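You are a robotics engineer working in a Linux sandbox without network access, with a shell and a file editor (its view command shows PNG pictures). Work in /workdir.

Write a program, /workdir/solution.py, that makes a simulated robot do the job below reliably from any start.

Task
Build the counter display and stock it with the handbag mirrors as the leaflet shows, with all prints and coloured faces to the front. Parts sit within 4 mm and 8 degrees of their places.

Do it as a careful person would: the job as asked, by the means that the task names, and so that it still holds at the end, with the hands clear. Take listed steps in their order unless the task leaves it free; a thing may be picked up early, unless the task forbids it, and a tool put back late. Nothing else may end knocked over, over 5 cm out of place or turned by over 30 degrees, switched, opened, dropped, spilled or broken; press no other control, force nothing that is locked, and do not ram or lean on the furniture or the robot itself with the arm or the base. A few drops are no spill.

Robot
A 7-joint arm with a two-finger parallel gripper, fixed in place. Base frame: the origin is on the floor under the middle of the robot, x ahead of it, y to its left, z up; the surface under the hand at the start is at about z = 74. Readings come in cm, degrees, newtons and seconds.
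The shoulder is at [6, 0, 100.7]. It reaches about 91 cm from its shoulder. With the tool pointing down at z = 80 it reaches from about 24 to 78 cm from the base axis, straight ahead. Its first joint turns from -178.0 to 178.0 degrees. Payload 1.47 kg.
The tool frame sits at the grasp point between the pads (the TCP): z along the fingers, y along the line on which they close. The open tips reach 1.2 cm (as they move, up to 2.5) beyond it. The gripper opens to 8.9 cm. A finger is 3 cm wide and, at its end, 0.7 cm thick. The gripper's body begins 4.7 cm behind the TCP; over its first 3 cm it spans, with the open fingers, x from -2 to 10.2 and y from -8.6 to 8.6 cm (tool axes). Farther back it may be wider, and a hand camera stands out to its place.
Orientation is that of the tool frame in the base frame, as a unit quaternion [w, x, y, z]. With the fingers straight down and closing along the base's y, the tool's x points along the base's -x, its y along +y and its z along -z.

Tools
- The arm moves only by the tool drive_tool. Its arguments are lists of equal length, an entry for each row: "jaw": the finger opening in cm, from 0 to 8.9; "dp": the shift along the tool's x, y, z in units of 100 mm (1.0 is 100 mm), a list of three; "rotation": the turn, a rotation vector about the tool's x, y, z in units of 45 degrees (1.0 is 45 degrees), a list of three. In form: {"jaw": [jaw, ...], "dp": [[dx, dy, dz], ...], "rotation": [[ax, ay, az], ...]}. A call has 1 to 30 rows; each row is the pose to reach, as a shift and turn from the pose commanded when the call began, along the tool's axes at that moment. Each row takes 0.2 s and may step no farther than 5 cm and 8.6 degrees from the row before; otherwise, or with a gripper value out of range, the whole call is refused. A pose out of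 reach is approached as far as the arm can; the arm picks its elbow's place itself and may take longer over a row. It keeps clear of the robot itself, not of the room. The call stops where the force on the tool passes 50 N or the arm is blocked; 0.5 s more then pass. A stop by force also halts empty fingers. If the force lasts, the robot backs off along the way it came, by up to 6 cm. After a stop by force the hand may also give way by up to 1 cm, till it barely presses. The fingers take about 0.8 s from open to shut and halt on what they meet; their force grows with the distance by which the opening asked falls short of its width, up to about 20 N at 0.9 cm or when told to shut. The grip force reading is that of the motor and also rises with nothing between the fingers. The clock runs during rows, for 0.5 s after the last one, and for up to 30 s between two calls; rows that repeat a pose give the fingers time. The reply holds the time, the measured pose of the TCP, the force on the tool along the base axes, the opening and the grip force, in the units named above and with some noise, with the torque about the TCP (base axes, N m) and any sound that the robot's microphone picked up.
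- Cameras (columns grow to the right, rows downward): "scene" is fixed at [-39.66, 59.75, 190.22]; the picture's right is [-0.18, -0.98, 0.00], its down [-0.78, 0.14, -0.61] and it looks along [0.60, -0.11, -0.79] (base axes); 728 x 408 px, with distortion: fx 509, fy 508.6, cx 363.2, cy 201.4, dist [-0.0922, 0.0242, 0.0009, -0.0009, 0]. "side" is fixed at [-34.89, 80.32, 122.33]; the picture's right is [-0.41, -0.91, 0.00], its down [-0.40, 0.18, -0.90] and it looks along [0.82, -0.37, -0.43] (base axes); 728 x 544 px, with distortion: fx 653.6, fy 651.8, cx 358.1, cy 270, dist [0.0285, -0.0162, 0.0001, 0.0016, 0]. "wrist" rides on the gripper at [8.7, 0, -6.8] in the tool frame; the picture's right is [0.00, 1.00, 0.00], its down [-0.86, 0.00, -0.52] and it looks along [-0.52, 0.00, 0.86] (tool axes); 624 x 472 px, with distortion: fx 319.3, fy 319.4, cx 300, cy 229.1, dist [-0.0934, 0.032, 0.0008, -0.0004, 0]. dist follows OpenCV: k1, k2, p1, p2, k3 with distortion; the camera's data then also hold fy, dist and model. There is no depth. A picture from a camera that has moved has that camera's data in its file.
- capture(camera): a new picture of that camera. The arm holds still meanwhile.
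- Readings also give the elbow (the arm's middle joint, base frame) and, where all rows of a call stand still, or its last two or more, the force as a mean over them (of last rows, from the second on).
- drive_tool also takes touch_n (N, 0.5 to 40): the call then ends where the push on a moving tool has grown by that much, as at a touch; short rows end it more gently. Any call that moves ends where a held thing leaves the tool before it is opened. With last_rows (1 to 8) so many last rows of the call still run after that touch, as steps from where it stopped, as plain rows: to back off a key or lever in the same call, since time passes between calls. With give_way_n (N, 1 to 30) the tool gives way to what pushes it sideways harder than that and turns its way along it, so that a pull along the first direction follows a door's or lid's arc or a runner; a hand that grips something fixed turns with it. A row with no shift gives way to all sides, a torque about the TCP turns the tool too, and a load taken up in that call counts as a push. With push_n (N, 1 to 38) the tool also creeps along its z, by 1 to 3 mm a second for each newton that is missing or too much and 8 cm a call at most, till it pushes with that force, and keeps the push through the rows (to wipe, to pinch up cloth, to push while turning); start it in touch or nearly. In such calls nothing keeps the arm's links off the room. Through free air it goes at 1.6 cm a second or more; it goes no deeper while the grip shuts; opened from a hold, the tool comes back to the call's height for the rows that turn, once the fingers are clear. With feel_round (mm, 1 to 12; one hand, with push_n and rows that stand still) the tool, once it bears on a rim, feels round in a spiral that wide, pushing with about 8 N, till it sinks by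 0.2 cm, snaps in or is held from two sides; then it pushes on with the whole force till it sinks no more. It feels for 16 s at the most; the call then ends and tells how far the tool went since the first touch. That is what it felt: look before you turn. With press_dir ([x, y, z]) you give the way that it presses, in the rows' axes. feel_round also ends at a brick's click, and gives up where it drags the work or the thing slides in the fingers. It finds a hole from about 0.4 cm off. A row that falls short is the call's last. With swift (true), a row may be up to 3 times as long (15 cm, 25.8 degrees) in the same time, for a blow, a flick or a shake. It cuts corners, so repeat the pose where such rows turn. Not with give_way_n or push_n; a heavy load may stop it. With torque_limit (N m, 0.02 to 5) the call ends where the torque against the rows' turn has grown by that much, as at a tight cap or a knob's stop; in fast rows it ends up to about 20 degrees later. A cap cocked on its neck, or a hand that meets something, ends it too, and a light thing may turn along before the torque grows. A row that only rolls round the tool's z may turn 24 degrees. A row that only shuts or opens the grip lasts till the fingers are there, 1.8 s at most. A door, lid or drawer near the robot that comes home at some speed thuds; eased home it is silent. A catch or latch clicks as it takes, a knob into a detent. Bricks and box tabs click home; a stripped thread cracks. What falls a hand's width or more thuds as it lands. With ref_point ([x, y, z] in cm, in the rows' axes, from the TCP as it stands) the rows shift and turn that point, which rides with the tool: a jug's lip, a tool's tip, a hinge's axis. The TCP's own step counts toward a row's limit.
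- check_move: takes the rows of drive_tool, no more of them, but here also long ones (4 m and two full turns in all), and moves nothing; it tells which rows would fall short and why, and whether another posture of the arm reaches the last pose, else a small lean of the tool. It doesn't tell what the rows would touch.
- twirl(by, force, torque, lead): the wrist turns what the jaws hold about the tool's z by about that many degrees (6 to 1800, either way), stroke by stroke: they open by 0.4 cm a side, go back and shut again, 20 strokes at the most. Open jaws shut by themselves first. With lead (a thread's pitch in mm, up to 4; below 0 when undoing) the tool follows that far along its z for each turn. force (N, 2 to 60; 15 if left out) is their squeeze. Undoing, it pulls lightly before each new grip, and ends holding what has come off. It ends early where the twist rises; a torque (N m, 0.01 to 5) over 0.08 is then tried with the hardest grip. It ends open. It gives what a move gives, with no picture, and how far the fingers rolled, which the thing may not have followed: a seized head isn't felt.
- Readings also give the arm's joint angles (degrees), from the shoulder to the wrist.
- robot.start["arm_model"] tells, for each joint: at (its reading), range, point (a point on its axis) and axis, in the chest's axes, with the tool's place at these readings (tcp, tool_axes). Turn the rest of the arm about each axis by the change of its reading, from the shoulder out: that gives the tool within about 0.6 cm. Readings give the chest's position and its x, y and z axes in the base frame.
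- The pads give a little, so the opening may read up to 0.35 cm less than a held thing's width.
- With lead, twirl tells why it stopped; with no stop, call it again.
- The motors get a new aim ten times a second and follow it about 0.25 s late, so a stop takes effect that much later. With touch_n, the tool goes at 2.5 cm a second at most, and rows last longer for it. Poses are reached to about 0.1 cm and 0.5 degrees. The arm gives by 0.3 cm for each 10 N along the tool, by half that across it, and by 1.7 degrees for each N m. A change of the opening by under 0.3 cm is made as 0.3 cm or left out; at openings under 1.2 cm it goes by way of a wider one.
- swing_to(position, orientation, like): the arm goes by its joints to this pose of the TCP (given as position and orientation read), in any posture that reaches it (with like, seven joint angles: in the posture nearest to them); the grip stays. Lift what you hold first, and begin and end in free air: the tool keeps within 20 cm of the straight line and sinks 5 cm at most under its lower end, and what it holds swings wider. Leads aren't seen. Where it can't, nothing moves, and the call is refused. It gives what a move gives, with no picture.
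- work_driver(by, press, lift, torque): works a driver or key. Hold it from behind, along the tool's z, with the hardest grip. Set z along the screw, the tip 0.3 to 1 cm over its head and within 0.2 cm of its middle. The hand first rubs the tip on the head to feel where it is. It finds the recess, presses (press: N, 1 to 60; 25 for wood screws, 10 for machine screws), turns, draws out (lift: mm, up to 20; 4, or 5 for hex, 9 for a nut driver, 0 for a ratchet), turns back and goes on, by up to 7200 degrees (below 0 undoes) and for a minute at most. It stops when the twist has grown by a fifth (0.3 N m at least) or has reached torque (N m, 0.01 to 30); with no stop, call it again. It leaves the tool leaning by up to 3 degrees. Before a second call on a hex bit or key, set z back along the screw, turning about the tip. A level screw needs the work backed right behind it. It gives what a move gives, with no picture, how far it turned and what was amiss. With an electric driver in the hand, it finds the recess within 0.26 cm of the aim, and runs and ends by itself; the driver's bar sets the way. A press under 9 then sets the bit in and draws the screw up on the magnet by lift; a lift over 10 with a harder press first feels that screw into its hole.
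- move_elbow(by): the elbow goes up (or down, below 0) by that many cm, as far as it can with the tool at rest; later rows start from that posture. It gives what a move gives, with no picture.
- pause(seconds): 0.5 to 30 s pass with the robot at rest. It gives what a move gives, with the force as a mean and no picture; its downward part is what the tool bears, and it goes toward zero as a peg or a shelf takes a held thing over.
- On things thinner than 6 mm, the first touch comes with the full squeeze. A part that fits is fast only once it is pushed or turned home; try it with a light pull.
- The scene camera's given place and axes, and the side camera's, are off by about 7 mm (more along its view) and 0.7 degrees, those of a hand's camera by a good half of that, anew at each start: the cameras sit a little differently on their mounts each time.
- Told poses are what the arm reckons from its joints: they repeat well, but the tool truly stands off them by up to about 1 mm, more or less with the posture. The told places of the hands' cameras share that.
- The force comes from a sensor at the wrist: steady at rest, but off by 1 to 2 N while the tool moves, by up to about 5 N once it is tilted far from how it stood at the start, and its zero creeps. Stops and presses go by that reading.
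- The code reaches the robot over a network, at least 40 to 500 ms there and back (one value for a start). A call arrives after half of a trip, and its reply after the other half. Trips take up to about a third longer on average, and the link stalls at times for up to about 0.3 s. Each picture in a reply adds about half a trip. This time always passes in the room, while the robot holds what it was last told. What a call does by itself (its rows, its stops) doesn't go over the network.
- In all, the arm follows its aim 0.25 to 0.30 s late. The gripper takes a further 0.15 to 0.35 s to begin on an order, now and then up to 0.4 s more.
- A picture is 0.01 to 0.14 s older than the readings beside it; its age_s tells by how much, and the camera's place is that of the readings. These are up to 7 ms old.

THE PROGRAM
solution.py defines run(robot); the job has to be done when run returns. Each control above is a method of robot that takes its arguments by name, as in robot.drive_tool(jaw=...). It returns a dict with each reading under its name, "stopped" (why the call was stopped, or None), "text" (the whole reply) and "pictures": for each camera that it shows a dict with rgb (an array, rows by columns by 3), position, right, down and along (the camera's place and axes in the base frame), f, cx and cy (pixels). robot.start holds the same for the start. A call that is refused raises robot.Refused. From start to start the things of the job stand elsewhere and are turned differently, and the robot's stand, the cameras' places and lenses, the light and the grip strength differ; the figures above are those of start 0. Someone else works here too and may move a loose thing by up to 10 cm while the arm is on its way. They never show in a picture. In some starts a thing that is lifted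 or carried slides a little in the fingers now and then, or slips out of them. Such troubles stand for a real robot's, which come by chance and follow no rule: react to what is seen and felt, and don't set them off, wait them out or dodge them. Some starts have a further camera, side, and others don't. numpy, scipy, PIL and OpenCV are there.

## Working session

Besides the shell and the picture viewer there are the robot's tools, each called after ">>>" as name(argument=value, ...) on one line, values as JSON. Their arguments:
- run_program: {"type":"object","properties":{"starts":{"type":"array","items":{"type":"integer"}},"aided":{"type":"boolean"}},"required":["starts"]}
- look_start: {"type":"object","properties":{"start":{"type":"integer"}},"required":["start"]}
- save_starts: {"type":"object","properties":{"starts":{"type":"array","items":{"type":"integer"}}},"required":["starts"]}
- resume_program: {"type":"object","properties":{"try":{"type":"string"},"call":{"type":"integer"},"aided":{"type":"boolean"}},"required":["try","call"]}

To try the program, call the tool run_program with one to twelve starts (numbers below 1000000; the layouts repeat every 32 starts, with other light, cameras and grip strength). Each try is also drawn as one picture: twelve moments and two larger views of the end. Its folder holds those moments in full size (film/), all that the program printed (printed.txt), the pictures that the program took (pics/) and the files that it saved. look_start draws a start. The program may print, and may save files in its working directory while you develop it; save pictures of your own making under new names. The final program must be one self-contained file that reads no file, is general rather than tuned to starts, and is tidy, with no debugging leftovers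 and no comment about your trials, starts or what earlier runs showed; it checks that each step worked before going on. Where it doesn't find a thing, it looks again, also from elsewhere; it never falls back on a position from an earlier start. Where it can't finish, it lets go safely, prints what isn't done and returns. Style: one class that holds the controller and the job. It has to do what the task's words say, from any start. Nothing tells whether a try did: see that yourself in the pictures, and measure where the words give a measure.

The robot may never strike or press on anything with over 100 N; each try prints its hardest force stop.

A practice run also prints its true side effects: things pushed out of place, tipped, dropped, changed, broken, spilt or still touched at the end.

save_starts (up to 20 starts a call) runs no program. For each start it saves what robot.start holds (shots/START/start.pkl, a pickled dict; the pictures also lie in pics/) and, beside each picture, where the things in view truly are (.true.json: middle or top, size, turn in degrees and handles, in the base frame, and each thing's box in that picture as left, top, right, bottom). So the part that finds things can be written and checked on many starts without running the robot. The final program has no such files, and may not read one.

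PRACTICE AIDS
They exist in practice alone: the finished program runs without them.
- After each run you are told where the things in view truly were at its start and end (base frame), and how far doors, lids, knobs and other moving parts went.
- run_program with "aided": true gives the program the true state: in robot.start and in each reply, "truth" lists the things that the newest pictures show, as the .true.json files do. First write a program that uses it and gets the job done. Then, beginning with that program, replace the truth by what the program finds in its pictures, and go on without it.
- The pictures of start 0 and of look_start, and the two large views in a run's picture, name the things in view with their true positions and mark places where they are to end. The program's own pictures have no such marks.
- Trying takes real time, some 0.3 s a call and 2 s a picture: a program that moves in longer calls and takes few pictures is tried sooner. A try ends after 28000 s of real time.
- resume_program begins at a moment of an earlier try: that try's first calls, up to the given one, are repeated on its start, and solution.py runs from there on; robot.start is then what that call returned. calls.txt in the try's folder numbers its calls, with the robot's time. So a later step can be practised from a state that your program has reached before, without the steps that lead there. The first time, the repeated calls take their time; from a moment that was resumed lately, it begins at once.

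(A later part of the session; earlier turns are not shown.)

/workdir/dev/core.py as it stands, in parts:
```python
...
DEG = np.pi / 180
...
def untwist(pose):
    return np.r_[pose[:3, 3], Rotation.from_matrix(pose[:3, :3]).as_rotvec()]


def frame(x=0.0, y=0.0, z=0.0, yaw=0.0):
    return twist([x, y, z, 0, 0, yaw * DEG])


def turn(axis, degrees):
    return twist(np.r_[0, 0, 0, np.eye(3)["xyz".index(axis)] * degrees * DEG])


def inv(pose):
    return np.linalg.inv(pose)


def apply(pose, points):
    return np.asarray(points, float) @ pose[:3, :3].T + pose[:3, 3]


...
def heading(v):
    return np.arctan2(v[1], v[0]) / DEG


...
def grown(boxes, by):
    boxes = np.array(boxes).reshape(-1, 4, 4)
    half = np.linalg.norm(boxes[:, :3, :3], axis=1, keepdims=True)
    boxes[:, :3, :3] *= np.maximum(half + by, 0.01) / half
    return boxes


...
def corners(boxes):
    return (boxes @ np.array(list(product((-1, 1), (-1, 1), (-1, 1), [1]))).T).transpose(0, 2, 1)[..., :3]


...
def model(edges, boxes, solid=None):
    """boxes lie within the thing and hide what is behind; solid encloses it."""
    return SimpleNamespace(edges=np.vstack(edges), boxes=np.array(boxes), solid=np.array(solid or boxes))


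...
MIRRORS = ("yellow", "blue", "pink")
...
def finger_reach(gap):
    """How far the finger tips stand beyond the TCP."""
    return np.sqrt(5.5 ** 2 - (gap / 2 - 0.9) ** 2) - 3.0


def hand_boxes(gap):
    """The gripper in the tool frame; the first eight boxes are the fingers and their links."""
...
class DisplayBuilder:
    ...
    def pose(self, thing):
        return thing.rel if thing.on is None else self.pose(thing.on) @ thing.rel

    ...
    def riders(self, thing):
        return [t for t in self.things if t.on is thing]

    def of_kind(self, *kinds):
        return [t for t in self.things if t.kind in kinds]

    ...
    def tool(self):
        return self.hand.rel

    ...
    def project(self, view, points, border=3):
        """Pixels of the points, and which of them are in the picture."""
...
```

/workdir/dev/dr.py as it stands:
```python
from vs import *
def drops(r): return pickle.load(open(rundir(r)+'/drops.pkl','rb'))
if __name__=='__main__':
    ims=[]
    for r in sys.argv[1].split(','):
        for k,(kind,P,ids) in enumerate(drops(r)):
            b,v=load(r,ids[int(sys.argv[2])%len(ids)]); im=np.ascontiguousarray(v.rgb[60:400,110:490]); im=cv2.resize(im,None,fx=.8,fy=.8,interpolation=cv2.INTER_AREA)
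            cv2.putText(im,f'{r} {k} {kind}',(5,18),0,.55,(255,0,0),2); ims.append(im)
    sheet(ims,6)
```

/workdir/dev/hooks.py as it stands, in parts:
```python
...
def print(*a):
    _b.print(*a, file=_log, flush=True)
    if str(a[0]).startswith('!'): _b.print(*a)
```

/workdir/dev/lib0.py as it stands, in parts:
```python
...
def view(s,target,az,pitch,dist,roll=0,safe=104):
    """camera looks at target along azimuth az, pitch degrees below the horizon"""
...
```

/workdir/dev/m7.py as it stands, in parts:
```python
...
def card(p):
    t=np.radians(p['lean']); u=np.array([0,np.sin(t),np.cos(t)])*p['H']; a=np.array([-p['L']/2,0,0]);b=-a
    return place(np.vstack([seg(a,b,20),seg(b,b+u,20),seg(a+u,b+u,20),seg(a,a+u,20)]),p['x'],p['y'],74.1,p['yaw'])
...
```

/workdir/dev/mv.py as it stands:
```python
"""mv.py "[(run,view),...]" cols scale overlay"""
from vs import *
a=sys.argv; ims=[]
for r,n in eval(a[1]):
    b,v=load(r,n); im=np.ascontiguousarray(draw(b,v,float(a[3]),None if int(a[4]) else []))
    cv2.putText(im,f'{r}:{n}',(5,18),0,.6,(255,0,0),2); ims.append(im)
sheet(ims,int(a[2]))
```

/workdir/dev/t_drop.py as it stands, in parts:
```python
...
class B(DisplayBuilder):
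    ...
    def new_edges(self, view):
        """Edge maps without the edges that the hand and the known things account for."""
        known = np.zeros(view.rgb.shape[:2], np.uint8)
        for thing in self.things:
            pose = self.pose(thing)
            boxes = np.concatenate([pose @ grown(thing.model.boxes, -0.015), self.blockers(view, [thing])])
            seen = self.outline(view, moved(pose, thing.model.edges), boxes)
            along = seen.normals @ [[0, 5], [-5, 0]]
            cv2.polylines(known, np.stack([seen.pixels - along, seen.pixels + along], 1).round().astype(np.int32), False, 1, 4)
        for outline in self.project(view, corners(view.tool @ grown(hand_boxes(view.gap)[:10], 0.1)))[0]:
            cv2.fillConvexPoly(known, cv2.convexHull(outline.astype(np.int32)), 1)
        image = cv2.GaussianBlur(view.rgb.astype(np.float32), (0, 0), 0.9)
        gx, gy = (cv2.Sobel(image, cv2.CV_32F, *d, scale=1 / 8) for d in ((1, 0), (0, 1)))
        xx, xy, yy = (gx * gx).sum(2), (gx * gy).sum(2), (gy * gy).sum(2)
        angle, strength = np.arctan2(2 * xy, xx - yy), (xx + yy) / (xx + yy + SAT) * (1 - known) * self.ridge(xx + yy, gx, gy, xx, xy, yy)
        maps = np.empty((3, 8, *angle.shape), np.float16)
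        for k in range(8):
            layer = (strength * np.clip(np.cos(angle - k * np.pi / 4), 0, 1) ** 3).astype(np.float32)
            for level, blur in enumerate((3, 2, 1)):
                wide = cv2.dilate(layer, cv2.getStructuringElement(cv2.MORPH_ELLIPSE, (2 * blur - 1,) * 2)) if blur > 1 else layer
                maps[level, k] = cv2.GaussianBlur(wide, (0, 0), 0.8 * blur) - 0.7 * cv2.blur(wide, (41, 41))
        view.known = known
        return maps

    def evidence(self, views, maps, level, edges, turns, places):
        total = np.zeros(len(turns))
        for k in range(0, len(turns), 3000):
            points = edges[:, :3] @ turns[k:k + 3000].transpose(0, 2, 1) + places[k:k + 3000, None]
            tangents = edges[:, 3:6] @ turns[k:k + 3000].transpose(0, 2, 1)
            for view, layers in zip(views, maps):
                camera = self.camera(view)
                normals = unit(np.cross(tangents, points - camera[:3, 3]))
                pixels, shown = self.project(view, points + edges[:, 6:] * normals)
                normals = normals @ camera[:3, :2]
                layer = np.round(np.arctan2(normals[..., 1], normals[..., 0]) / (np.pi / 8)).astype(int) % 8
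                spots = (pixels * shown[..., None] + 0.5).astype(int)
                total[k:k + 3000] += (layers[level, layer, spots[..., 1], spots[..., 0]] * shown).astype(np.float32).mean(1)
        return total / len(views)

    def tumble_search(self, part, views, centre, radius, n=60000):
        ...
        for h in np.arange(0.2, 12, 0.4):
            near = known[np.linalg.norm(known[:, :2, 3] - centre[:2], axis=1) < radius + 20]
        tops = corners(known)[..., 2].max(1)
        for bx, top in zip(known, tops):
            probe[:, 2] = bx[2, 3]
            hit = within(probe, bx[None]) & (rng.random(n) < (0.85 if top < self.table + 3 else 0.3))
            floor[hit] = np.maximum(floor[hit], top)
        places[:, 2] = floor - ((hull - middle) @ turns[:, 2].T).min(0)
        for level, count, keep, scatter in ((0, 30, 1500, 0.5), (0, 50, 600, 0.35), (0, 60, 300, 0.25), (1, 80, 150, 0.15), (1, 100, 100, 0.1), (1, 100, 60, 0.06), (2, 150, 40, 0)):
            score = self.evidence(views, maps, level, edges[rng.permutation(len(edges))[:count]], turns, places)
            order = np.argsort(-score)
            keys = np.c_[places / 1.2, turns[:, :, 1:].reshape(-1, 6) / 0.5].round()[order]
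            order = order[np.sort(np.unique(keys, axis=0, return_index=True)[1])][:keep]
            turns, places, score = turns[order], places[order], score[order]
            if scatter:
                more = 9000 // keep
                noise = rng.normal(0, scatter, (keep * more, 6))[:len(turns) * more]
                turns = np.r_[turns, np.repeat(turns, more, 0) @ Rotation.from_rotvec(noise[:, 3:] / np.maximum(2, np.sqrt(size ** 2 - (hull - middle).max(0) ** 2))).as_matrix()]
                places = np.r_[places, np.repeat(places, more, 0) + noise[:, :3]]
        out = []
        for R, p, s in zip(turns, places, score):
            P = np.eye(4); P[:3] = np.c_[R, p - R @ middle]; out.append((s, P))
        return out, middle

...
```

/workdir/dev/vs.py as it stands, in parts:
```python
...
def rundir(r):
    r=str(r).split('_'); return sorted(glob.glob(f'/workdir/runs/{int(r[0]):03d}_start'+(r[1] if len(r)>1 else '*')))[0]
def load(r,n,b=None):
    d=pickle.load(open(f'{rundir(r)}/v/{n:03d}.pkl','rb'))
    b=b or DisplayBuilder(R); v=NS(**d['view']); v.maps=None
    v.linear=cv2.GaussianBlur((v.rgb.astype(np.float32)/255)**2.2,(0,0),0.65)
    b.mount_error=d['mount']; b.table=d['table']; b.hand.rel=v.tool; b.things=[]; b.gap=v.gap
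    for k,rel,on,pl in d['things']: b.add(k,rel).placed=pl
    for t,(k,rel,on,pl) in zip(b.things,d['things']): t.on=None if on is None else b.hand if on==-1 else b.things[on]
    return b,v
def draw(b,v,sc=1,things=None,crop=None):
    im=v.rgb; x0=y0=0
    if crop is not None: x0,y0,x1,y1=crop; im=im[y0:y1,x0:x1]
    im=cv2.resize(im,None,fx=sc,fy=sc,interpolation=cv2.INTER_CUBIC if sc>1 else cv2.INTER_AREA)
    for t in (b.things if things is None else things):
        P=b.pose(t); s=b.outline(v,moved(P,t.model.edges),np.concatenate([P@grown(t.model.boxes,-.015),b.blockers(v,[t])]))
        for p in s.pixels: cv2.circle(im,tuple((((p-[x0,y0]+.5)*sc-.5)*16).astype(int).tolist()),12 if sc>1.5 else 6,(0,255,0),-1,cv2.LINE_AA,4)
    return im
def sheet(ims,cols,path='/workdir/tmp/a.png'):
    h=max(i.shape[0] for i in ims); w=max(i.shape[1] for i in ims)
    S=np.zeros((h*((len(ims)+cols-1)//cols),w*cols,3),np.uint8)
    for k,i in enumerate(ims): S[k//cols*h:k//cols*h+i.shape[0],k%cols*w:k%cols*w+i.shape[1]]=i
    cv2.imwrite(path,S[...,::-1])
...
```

View /workdir/tmp/a.png

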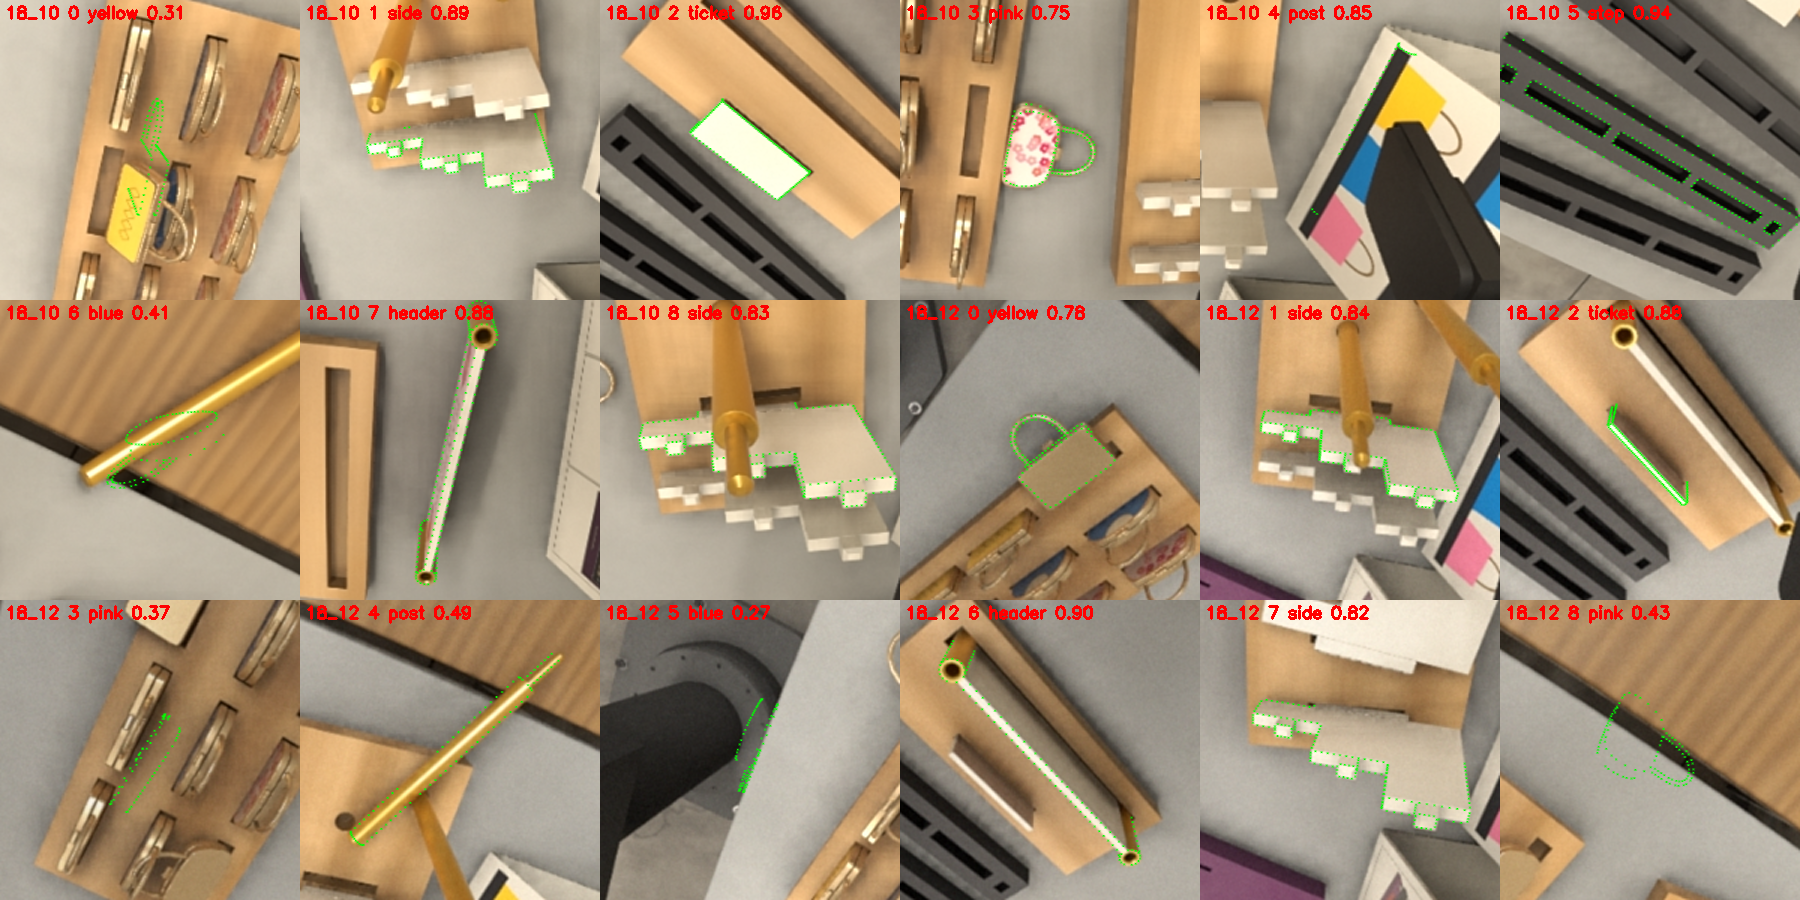

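```bash
cd /workdir/dev && python3 - <<'E'
s=open('t_drop.py').read()
s=s.replace('''                total[k:k + 3000] += (layers[level, layer, spots[..., 1], spots[..., 0]] * shown).astype(np.float32).mean(1)
''','''                found = (layers[level, layer, spots[..., 1], spots[..., 0]] * shown).astype(np.float32)
                total[k:k + 3000] += found.mean(1) - 0.7 * np.abs((found * np.exp(0.25j * np.pi * np.arange(8))[layer]).mean(1))
''')
s=s.replace("n=60000","n=150000").replace("(0, 30, 1500, 0.5), (0, 50, 600, 0.35)","(0, 30, 3000, 0.5), (0, 50, 1500, 0.4), (0, 50, 800, 0.35)").replace("9000 // keep","12000 // keep")
s=s.replace("        return maps\n","        for card in self.of_kind('leaflet', 'plan'):\n            pass\n        return maps\n")
s=s.replace("for outline in self.project(view, corners(view.tool @ grown(hand_boxes(view.gap)[:10], 0.1)))[0]:","cards = [self.pose(t) @ t.model.boxes for t in self.of_kind('leaflet', 'plan')]\n        for outline in self.project(view, corners(np.concatenate([view.tool @ grown(hand_boxes(view.gap)[:10], 0.1)])))[0]:")
s=s.replace("        image = cv2.Gauss","""        for card in self.of_kind('leaflet', 'plan'):
            pixels, shown = self.project(view, apply(self.pose(card) @ card.model.boxes[0], np.mgrid[-1:1:30j, -1:0, -1:1:30j].reshape(3, -1).T), -60)
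            if shown.sum() > 2: cv2.fillConvexPoly(known, cv2.convexHull(pixels[shown].astype(np.int32)), 1)
        image = cv2.Gauss""")
open('t_drop.py','w').write(s)
E
rm best.pkl; python3 t_drop.py 18_10,18_12 9
```

```text
18_10 0 yellow share 0.43 n 66 score 0.084 top 0.088 last 0.074 off 3.47 tilt 9 vs 104 6.6s
18_10 1 side share 0.88 n 745 score 0.088 top 0.090 last 0.072 off 0.13 tilt 0 vs 0 6.7s
18_10 2 ticket share 0.96 n 567 score 0.298 top 0.298 last 0.191 off 0.09 tilt 90 vs 91 6.9s
18_10 3 pink share 0.75 n 434 score 0.175 top 0.182 last 0.136 off 0.07 tilt 90 vs 90 6.8s
18_10 4 post share 0.39 n 158 score 0.138 top 0.140 last 0.115 off 9.87 tilt 0 vs 95 6.9s
18_10 5 step share 0.94 n 979 score 0.226 top 0.226 last 0.114 off 0.06 tilt 0 vs 0 7.5s
18_10 6 blue share 0.80 n 432 score 0.159 top 0.159 last 0.102 off 0.16 tilt 38 vs 39 7.1s
18_10 7 header share 0.88 n 646 score 0.171 top 0.171 last 0.079 off 0.05 tilt 0 vs 0 7.6s
18_10 8 side share 0.82 n 756 score 0.111 top 0.111 last 0.062 off 0.10 tilt 0 vs 1 7.3s
18_12 0 yellow share 0.89 n 404 score 0.167 top 0.167 last 0.119 off 0.11 tilt 90 vs 90 7.1s
18_12 1 side share 0.83 n 820 score 0.153 top 0.153 last 0.058 off 0.14 tilt 0 vs 0 7.2s
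18_12 2 ticket share 0.92 n 586 score 0.126 top 0.126 last 0.100 off 0.08 tilt 1 vs 1 7.0s
18_12 3 pink share 0.69 n 390 score 0.095 top 0.095 last 0.061 off 7.76 tilt 0 vs 68 6.9s
18_12 4 post share 0.32 n 292 score 0.093 top 0.094 last 0.077 off 2.16 tilt 95 vs 103 6.7s
18_12 5 blue share 0.56 n 344 score 0.091 top 0.096 last 0.076 off 0.19 tilt 63 vs 72 6.7s
18_12 6 header share 0.90 n 452 score 0.092 top 0.092 last 0.055 off 0.11 tilt 0 vs 180 7.2s
18_12 7 side share 0.82 n 784 score 0.144 top 0.144 last 0.055 off 0.16 tilt 6 vs 6 7.1s
18_12 8 pink share 0.67 n 404 score 0.093 top 0.096 last 0.080 off 0.29 tilt 66 vs 72 6.7s
```

View /workdir/tmp/a.png

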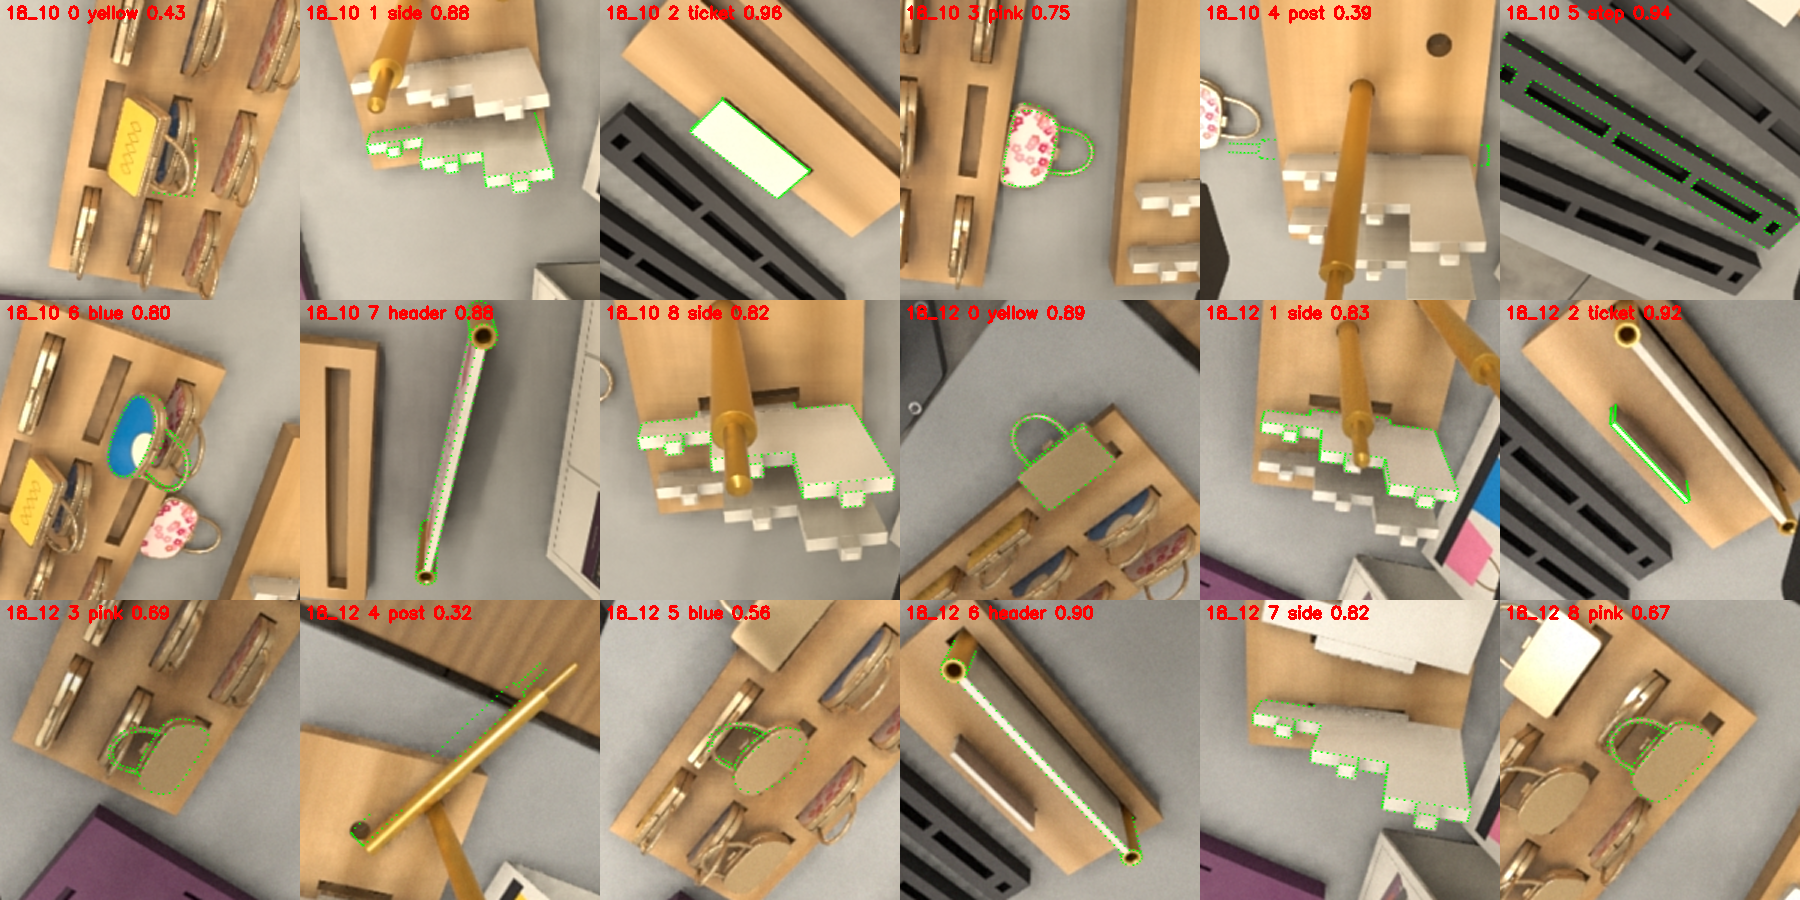

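```bash
cd /workdir
cd dev && cat > t_sl.py <<'E'
from vs import *
import re
MID = {'side': 3.85, 'step': 0.9, 'post': 9.65, 'ticket': 1.6, 'header': 2.75}
BITE = {'side': 1.5, 'step': .65, 'post': 1.6, 'ticket': .75, 'header': 1.3}
rows=[]
for r in sys.argv[1].split(','):
    hold=None
    for f in sorted(glob.glob(rundir(r)+'/v/*.pkl')):
        n=int(f[-7:-4]); b,v=load(r,n); H=b.riders(b.hand)
        if not H or v.gap<.2 or not v.on_hand: hold=None; continue
        p=H[0]
        if hold is None: hold=p.rel; k=0; w=v.gap
        k+=1
        if k>3: continue
        pinch=frame(z=finger_reach(w)-BITE.get(p.kind,.95))
        fit=b.fit([p],[v],(0.02, 0.08, 0.015, 0.4, 0.2, 0.5),pinch,hold)
        lean=heading([-b.tool[2,2],-b.tool[2,0]])/2
        axes=pinch@turn('y',lean); tw=4 if p.kind in MIRRORS else .5
        sl=b.fit([p],[v],(0.03+.5*abs(np.sin(lean*DEG)),0.08,0.45,0.3*tw+.3,1.0,tw),axes,axes@frame(z=.6)@inv(axes)@hold)
        d=untwist(inv(axes)@sl.pose@inv(hold)@axes)
        def off(P):
            c=apply(b.tool@P,[0,0,MID.get(p.kind,3.0)]); t=min(v.truth,key=lambda t:np.linalg.norm(c-t['centre']))
            return (t['centre']-c)@b.tool[:3,:3], (t['yaw']-heading((b.tool@P)[:,0])+90)%180-90
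        o0,y0=off(fit.pose); o1,y1=off(sl.pose)
        if np.abs(o0).max()>2.5: continue
        rows.append((p.kind,sl.share-fit.share,d[2],o0[2]))
        if abs(o0[2])>.25 or (sl.share-fit.share>.1 and abs(d[2])>.15) or abs(d[2])>.25:
            print(r,n,p.kind,f'share {fit.share:.2f} {sl.share:.2f} lean {lean:.0f} d',np.r_[d[:3],d[3:]/DEG].round(2),'off',o0.round(2),round(y0),'->',o1.round(2),round(y1))
print(len(rows))
E
python3 t_sl.py 16_34,16_36,16_37,16_39,17_36,17_41,17_60,17_61,17_42
```

```text
16_34 46 post share 0.70 0.65 lean 0 d [-0.   -0.04  0.26 -0.03 -0.44  0.01] off [ 0.19  0.13 -0.05] 0 -> [ 0.22  0.12 -0.3 ] 0
16_34 51 post share 0.86 0.86 lean 5 d [ 0.02 -0.05  0.32  0.12 -0.31 -0.01] off [ 0.09  0.04 -0.04] 0 -> [ 0.08  0.04 -0.36] 0
16_34 64 header share 0.75 0.83 lean -0 d [ 0.01 -0.05  0.28 -0.14  0.92  0.09] off [0.07 0.04 0.  ] 0 -> [ 0.03  0.02 -0.27] 0
16_34 65 header share 0.78 0.87 lean -0 d [-0.02 -0.05  0.36 -0.06  0.48  0.14] off [ 0.11  0.04 -0.06] 0 -> [ 0.12  0.03 -0.42] 0
16_36 33 step share 0.35 0.74 lean 0 d [ 0.01  0.01  0.46 -0.02 -0.16 -0.01] off [0.12 0.05 0.53] 0 -> [ 0.11 -0.02  0.07] 0
16_36 34 step share 0.41 0.71 lean 0 d [ 0.02  0.01  0.45  0.05 -0.07 -0.02] off [ 0.14 -0.13  0.51] 0 -> [ 0.11 -0.06  0.07] 0
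16_36 52 post share 0.79 0.76 lean -0 d [-0.01  0.02  0.57  0.36 -0.46  0.  ] off [ 0.09 -0.08  0.03] 0 -> [ 0.15 -0.08 -0.54] 0
16_36 58 post share 0.84 0.86 lean 5 d [ 0.02  0.02  0.44  0.21 -0.73 -0.02] off [0.02 0.03 0.02] 0 -> [ 0.01  0.03 -0.42] 0
16_36 70 header share 0.81 0.88 lean 0 d [ 0.01  0.07  0.45 -0.87  0.29  0.01] off [ 0.11 -0.15  0.13] 0 -> [ 0.11 -0.17 -0.32] 0
16_37 23 side share 0.76 0.78 lean 0 d [-0.02  0.01 -0.28  0.13 -1.09  0.1 ] off [ 0.03 -0.02  0.07] 0 -> [ 0.03 -0.01  0.27] 0
16_37 45 post share 0.78 0.86 lean 0 d [-0.    0.03  0.66  0.38 -0.29 -0.  ] off [ 0.26 -0.01  0.01] 0 -> [ 0.28  0.   -0.65] 0
16_37 51 post share 0.83 0.84 lean 0 d [-0.    0.04  0.58  0.22 -0.3   0.  ] off [ 0.31  0.06 -0.02] 0 -> [ 0.36  0.06 -0.59] 0
16_37 64 header share 0.79 0.92 lean -15 d [-0.02  0.02  0.44  0.06 -0.43  0.1 ] off [-0.15  0.04  0.33] 0 -> [-0.02  0.05 -0.08] 0
16_37 65 header share 0.81 0.92 lean -15 d [-0.03  0.02  0.4   0.08 -0.38  0.1 ] off [-0.14  0.09  0.3 ] 0 -> [-0.01  0.08 -0.07] 0
16_37 89 blue share 0.51 0.80 lean -0 d [-0.02  0.02 -0.19  0.1  -0.24 -0.05] off [-0.13 -0.05 -0.09] 1 -> [-0.13 -0.04  0.08] 0
16_37 90 blue share 0.56 0.72 lean -0 d [ 0.01 -0.02 -0.24  0.05  0.68 -0.05] off [ 0.03 -0.02  0.02] 0 -> [-0.07  0.03  0.24] 0
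16_37 91 blue share 0.52 0.74 lean -0 d [-0.02  0.03 -0.18  0.16  0.45  0.36] off [ 0.01 -0.01 -0.08] 0 -> [-0.03 -0.01  0.09] 1
16_39 45 post share 0.88 0.84 lean -0 d [ 0.   -0.02  0.26 -0.1  -0.2  -0.01] off [0.09 0.07 0.01] 0 -> [ 0.12  0.06 -0.25] 0
16_39 46 post share 0.85 0.86 lean 0 d [ 0.01 -0.03  0.51 -0.09 -0.56 -0.  ] off [0.14 0.03 0.  ] 0 -> [ 0.2   0.03 -0.51] 0
16_39 47 post share 0.85 0.84 lean 0 d [ 0.01 -0.03  0.52 -0.1  -0.58 -0.  ] off [ 0.14  0.01 -0.05] 0 -> [ 0.2   0.01 -0.56] 0
16_39 52 post share 0.84 0.86 lean 0 d [ 0.01 -0.03  0.6  -0.06 -0.73  0.  ] off [0.09 0.04 0.15] -5 -> [ 0.16  0.04 -0.45] -5
16_39 53 post share 0.83 0.84 lean 0 d [ 0.01 -0.03  0.43 -0.1  -0.5   0.  ] off [0.04 0.08 0.1 ] -5 -> [ 0.09  0.08 -0.33] -5
16_39 63 header share 0.76 0.94 lean -0 d [ 0.03 -0.03  0.35 -0.02 -0.2   0.05] off [-0.01 -0.04  0.12] 0 -> [-0.02 -0.02 -0.24] 0
16_39 64 header share 0.83 0.98 lean -1 d [ 0.05 -0.03  0.38 -0.01  0.11  0.03] off [-0.01 -0.01  0.06] 0 -> [-0.04 -0.   -0.32] 0
16_39 65 header share 0.81 0.97 lean 0 d [ 0.04 -0.03  0.39 -0.    0.12 -0.02] off [-0.01  0.03  0.04] 0 -> [-0.05  0.03 -0.34] 0
16_39 76 yellow share 0.36 0.85 lean 0 d [ 0.02 -0.01  0.36  0.09  0.58  1.01] off [-0.09  0.01  0.49] 0 -> [-0.12  0.    0.13] 1
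16_39 77 yellow share 0.40 0.85 lean -0 d [ 0.03 -0.02  0.37  0.07  0.15 -0.47] off [-0.08 -0.04  0.44] 1 -> [-0.12 -0.04  0.05] 0
17_36 49 post share 0.76 0.80 lean -0 d [-0.    0.03  0.53  0.29 -0.26  0.  ] off [ 0.14 -0.16  0.09] 0 -> [ 0.17 -0.16 -0.44] 0
17_36 55 post share 0.81 0.83 lean 5 d [ 0.02  0.03  0.47  0.35 -0.83 -0.03] off [-0.01  0.07  0.03] -1 -> [-0.01  0.07 -0.45] -1
17_36 56 post share 0.81 0.80 lean 5 d [ 0.04  0.03  0.28  0.15 -0.6  -0.01] off [ 0.01 -0.08  0.03] -8 -> [-0.01 -0.08 -0.25] -8
17_36 68 header share 0.82 0.89 lean -0 d [-0.02  0.04  0.29  0.31  0.02  0.03] off [-0.12  0.02 -0.07] 0 -> [-0.09  0.01 -0.35] 0
17_36 69 header share 0.84 0.87 lean -0 d [-0.02  0.04  0.31  0.35 -0.09  0.05] off [-0.16  0.07  0.  ] 0 -> [-0.13  0.06 -0.3 ] 0
17_36 87 blue share 0.32 0.66 lean -0 d [0.02 0.03 0.35 0.24 1.07 0.57] off [0.02 0.02 0.29] -1 -> [ 0.01  0.02 -0.04] 0
17_36 107 yellow share 0.44 0.77 lean -0 d [ 0.04  0.01  0.63  0.08  0.93 -0.48] off [0.14 0.06 0.62] 0 -> [ 0.09  0.09 -0.  ] 0
17_36 108 yellow share 0.29 0.75 lean 0 d [ 0.05  0.    1.04  0.1   0.44 -0.7 ] off [0.07 0.11 1.  ] 1 -> [ 0.02  0.11 -0.03] 0
17_36 109 yellow share 0.32 0.81 lean -0 d [ 0.07  0.03  1.01  0.3   0.39 -0.71] off [0.12 0.11 1.06] 1 -> [0.04 0.1  0.05] 0
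17_36 126 pink share 0.34 0.64 lean -0 d [ 0.03  0.07  1.04  0.76  1.04 -6.03] off [0.06 0.04 1.04] 7 -> [ 0.02 -0.02  0.  ] 1
17_36 127 pink share 0.25 0.70 lean -0 d [ 0.02  0.01  1.05 -0.18  0.95 -6.38] off [0.12 0.08 1.1 ] 7 -> [0.06 0.09 0.04] 0
17_41 46 post share 0.79 0.80 lean 0 d [0.02 0.02 0.32 0.11 0.01 0.  ] off [0.19 0.09 0.04] 0 -> [ 0.2   0.09 -0.28] 0
17_41 63 header share 0.82 0.87 lean -0 d [ 0.02  0.02  0.26 -0.39 -0.18 -0.04] off [ 0.04 -0.12 -0.06] 0 -> [ 0.06 -0.12 -0.32] 0
17_41 76 yellow share 0.30 0.79 lean 0 d [ 0.    0.02  0.58  0.14  0.53 -1.42] off [ 0.01 -0.04  0.66] 2 -> [-0.04 -0.05  0.08] 1
17_41 77 yellow share 0.36 0.85 lean -0 d [ 0.03  0.03  0.56  0.29  0.31 -1.95] off [-0.02 -0.04  0.61] 3 -> [-0.08 -0.04  0.05] 0
17_60 28 step share 0.42 0.72 lean 0 d [ 0.    0.    0.53 -0.08 -0.32 -0.1 ] off [ 0.06 -0.03  0.52] 0 -> [ 0.06 -0.1  -0.  ] 0
17_60 29 step share 0.36 0.74 lean 0 d [ 0.    0.    0.52 -0.14 -0.3  -0.1 ] off [0.07 0.05 0.62] 0 -> [ 0.07 -0.02  0.11] 0
17_60 46 post share 0.79 0.78 lean 5 d [ 0.03  0.02  0.33 -0.03 -0.56  0.01] off [ 0.17 -0.    0.03] 0 -> [ 0.16 -0.   -0.3 ] 0
17_60 52 post share 0.80 0.82 lean 10 d [ 0.09  0.01  0.31 -0.18 -0.73  0.04] off [ 0.15 -0.04 -0.02] 0 -> [ 0.07 -0.04 -0.33] 0
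17_60 63 header share 0.58 0.88 lean 0 d [-0.    0.1   0.36 -1.92  0.91 -0.17] off [ 0.03 -0.03 -0.15] 0 -> [ 0.02 -0.16 -0.51] 0
17_60 82 blue share 0.17 0.58 lean 0 d [ 0.   -0.03  0.93 -1.54 -0.13  4.91] off [-0.04  0.05  0.91] -7 -> [-0.03 -0.01 -0.02] -2
17_60 83 blue share 0.21 0.66 lean -1 d [ 0.02 -0.01  0.88 -0.37  0.32  6.46] off [-0.03  0.02  0.93] -7 -> [-0.05 -0.02  0.05] 0
17_61 69 header share 0.85 0.92 lean 0 d [-0.04 -0.03  0.27  0.22 -0.05 -0.09] off [0.02 0.1  0.03] 0 -> [ 0.06  0.11 -0.24] 0
17_61 100 pink share 0.44 0.77 lean 0 d [ 0.03  0.01  0.25  0.44  0.71 -0.08] off [0.13 0.   0.27] 1 -> [0.08 0.01 0.03] 1
17_61 101 pink share 0.44 0.79 lean -0 d [ 0.02 -0.02  0.24  0.02  0.87 -0.41] off [0.07 0.02 0.22] 1 -> [0.08 0.03 0.  ] 0
17_42 45 post share 0.83 0.81 lean -0 d [ 0.01  0.03  0.35 -0.13 -0.09  0.01] off [ 0.19  0.02 -0.05] 1 -> [ 0.24  0.01 -0.39] 1
17_42 53 post share 0.85 0.86 lean 0 d [ 0.01  0.03 -0.34  0.08  0.44  0.  ] off [ 0.12 -0.06 -0.  ] 0 -> [ 0.07 -0.07  0.33] 0
17_42 70 pink share 0.55 0.66 lean 5 d [ 0.15  0.02 -0.18 -1.18  0.85 -0.14] off [-0.08  0.05 -0.02] 0 -> [-0.22  0.01  0.17] 0
17_42 82 blue share 0.58 0.69 lean 0 d [ 0.03 -0.01 -0.16 -1.65  0.5  -1.06] off [-0.15 -0.08  0.02] -1 -> [-0.22 -0.09  0.16] -1
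17_42 89 blue share 0.57 0.73 lean -0 d [ 0.03 -0.01 -0.18  0.23  0.6  -0.02] off [-0.11  0.   -0.01] 0 -> [-0.19  0.04  0.16] 1
373
```

```bash
cd /workdir/dev && python3 mv.py "[('17_60',63),('16_39',64),('16_37',89),('16_37',45),('17_60',65),('17_60',66)]" 2 1.5 1
```

```text
(no output)
```

View /workdir/tmp/a.png

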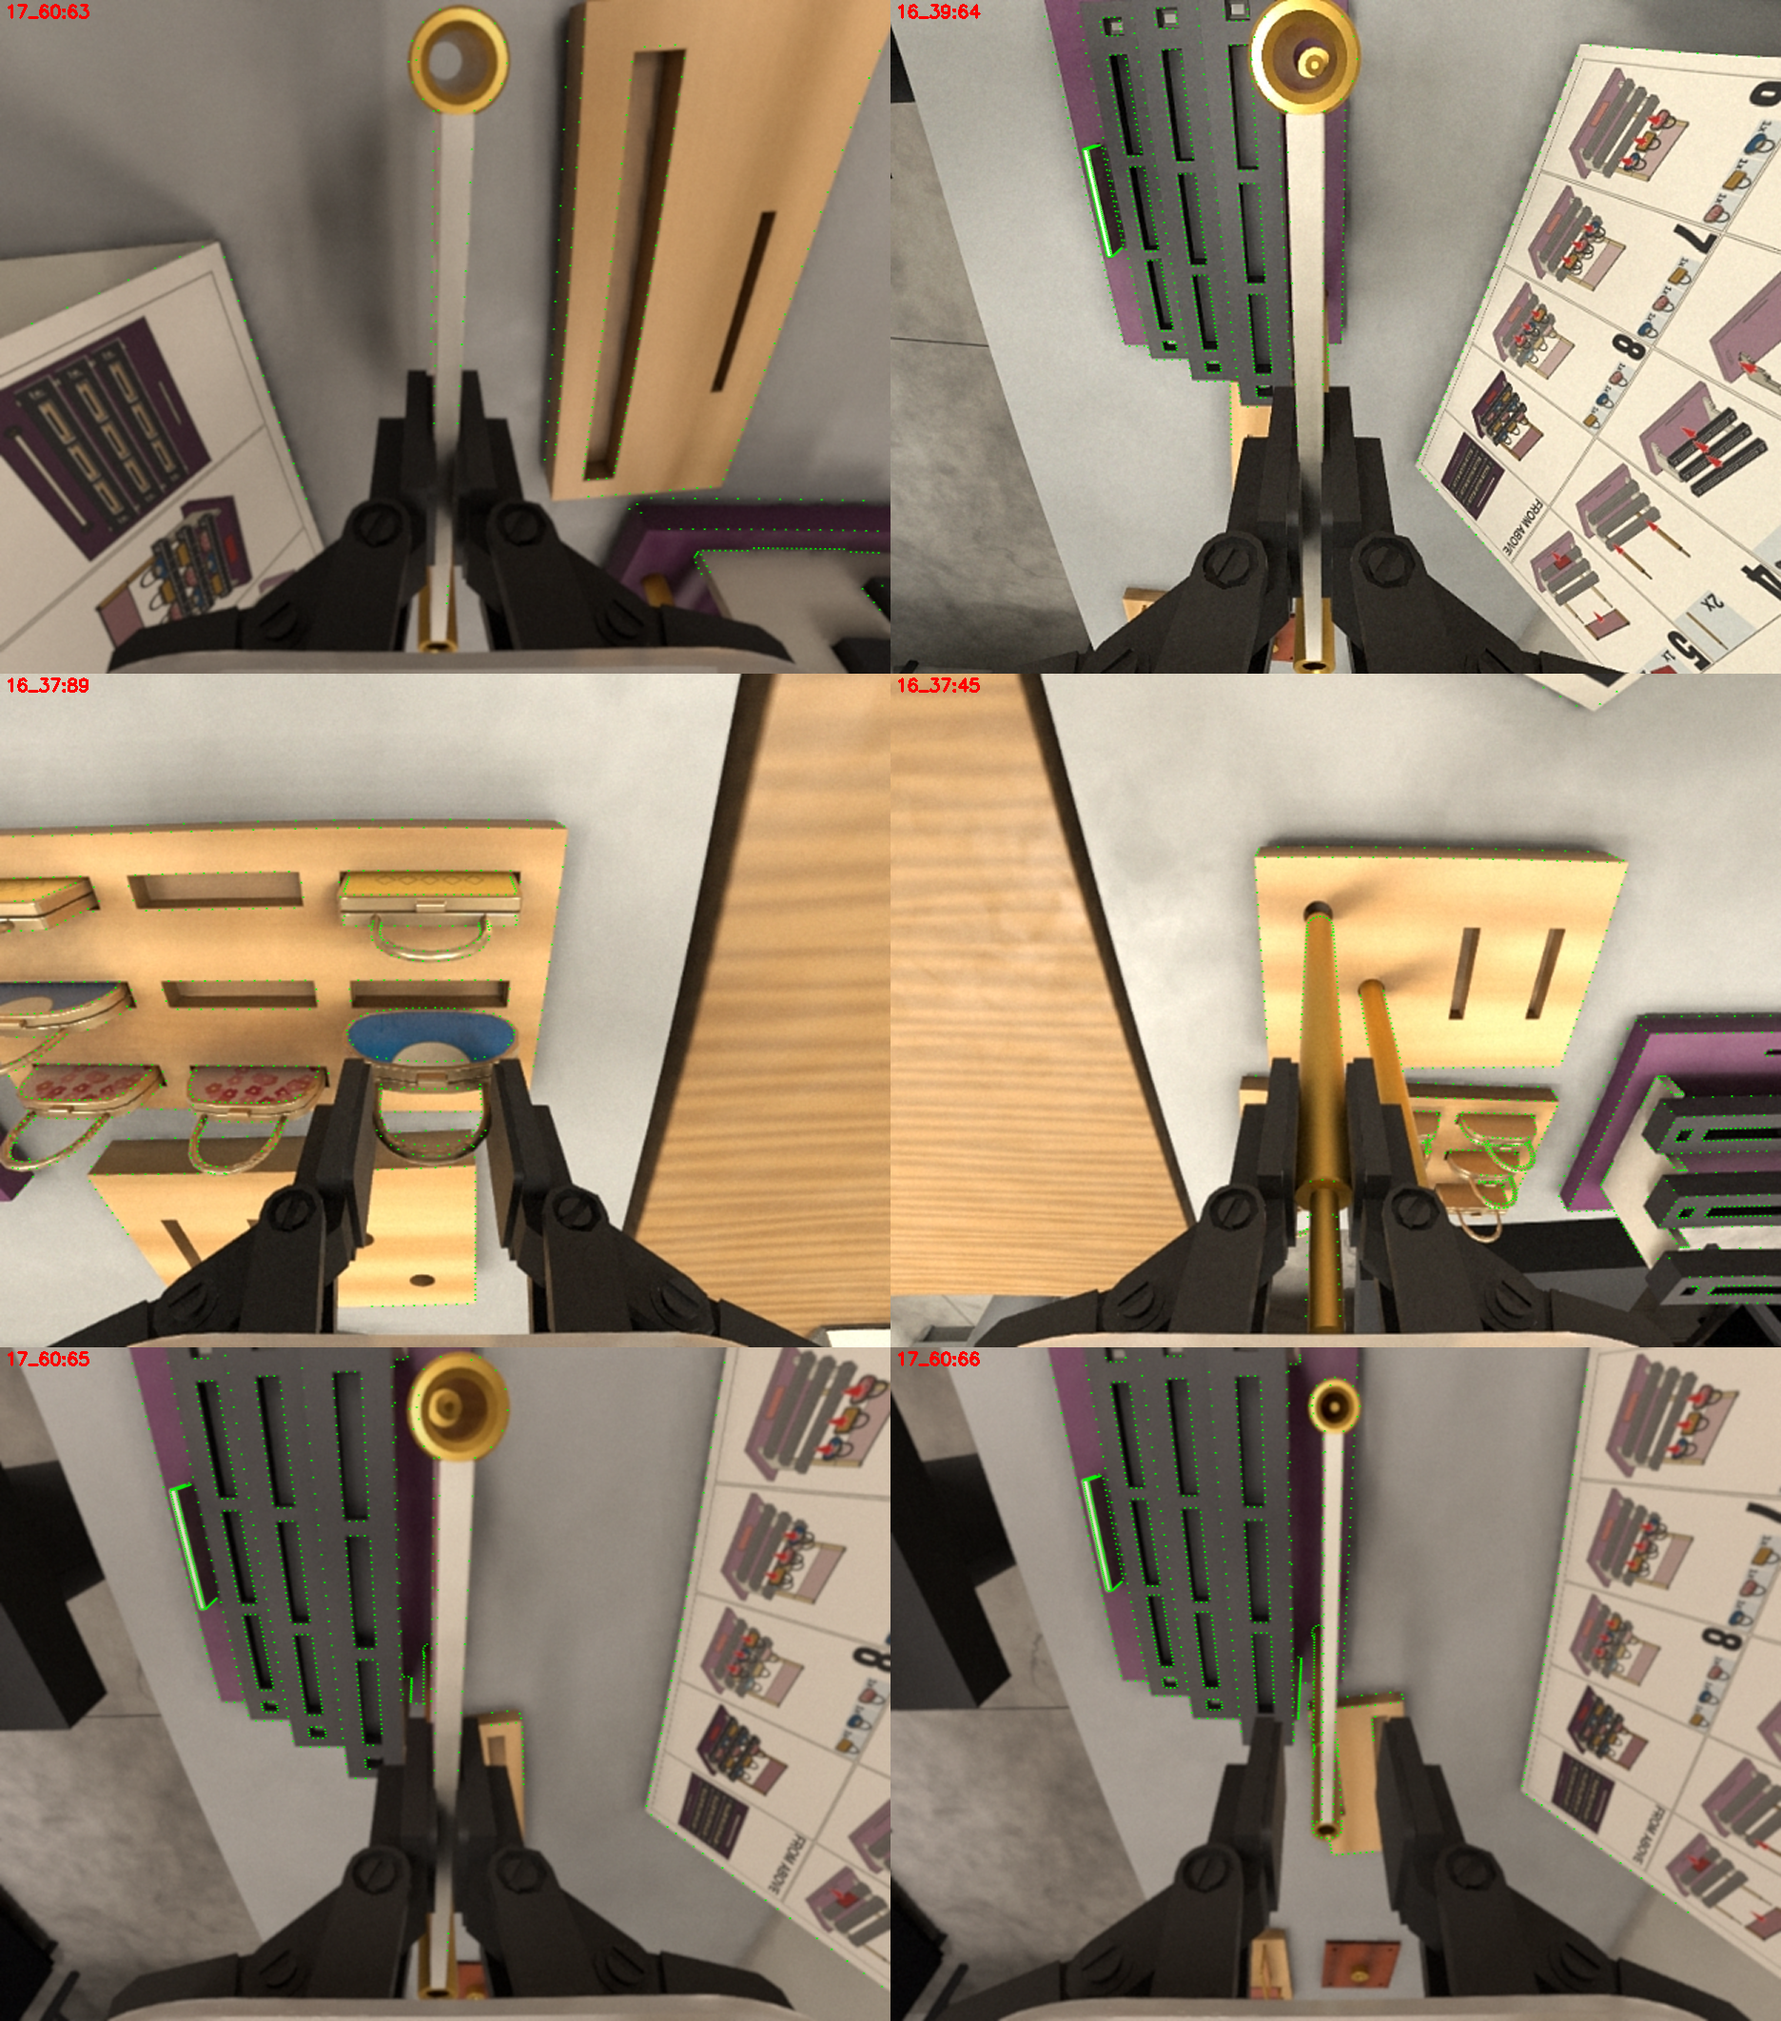

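```bash
cd /workdir/dev && python3 - <<'E'
from vs import *
ims=[]
for r,n in (('16_37',45),('16_39',52),('17_36',55),('17_42',53)):
    b,v=load(r,n); c=(260,150,350,470); H=b.riders(b.hand)
    v.rgb=(255*(v.rgb/255.)**.6).astype(np.uint8)
    ims+= [draw(b,v,2.6,[],c),draw(b,v,2.6,H,c)]
sheet(ims,8)
E
```

```text
(no output)
```

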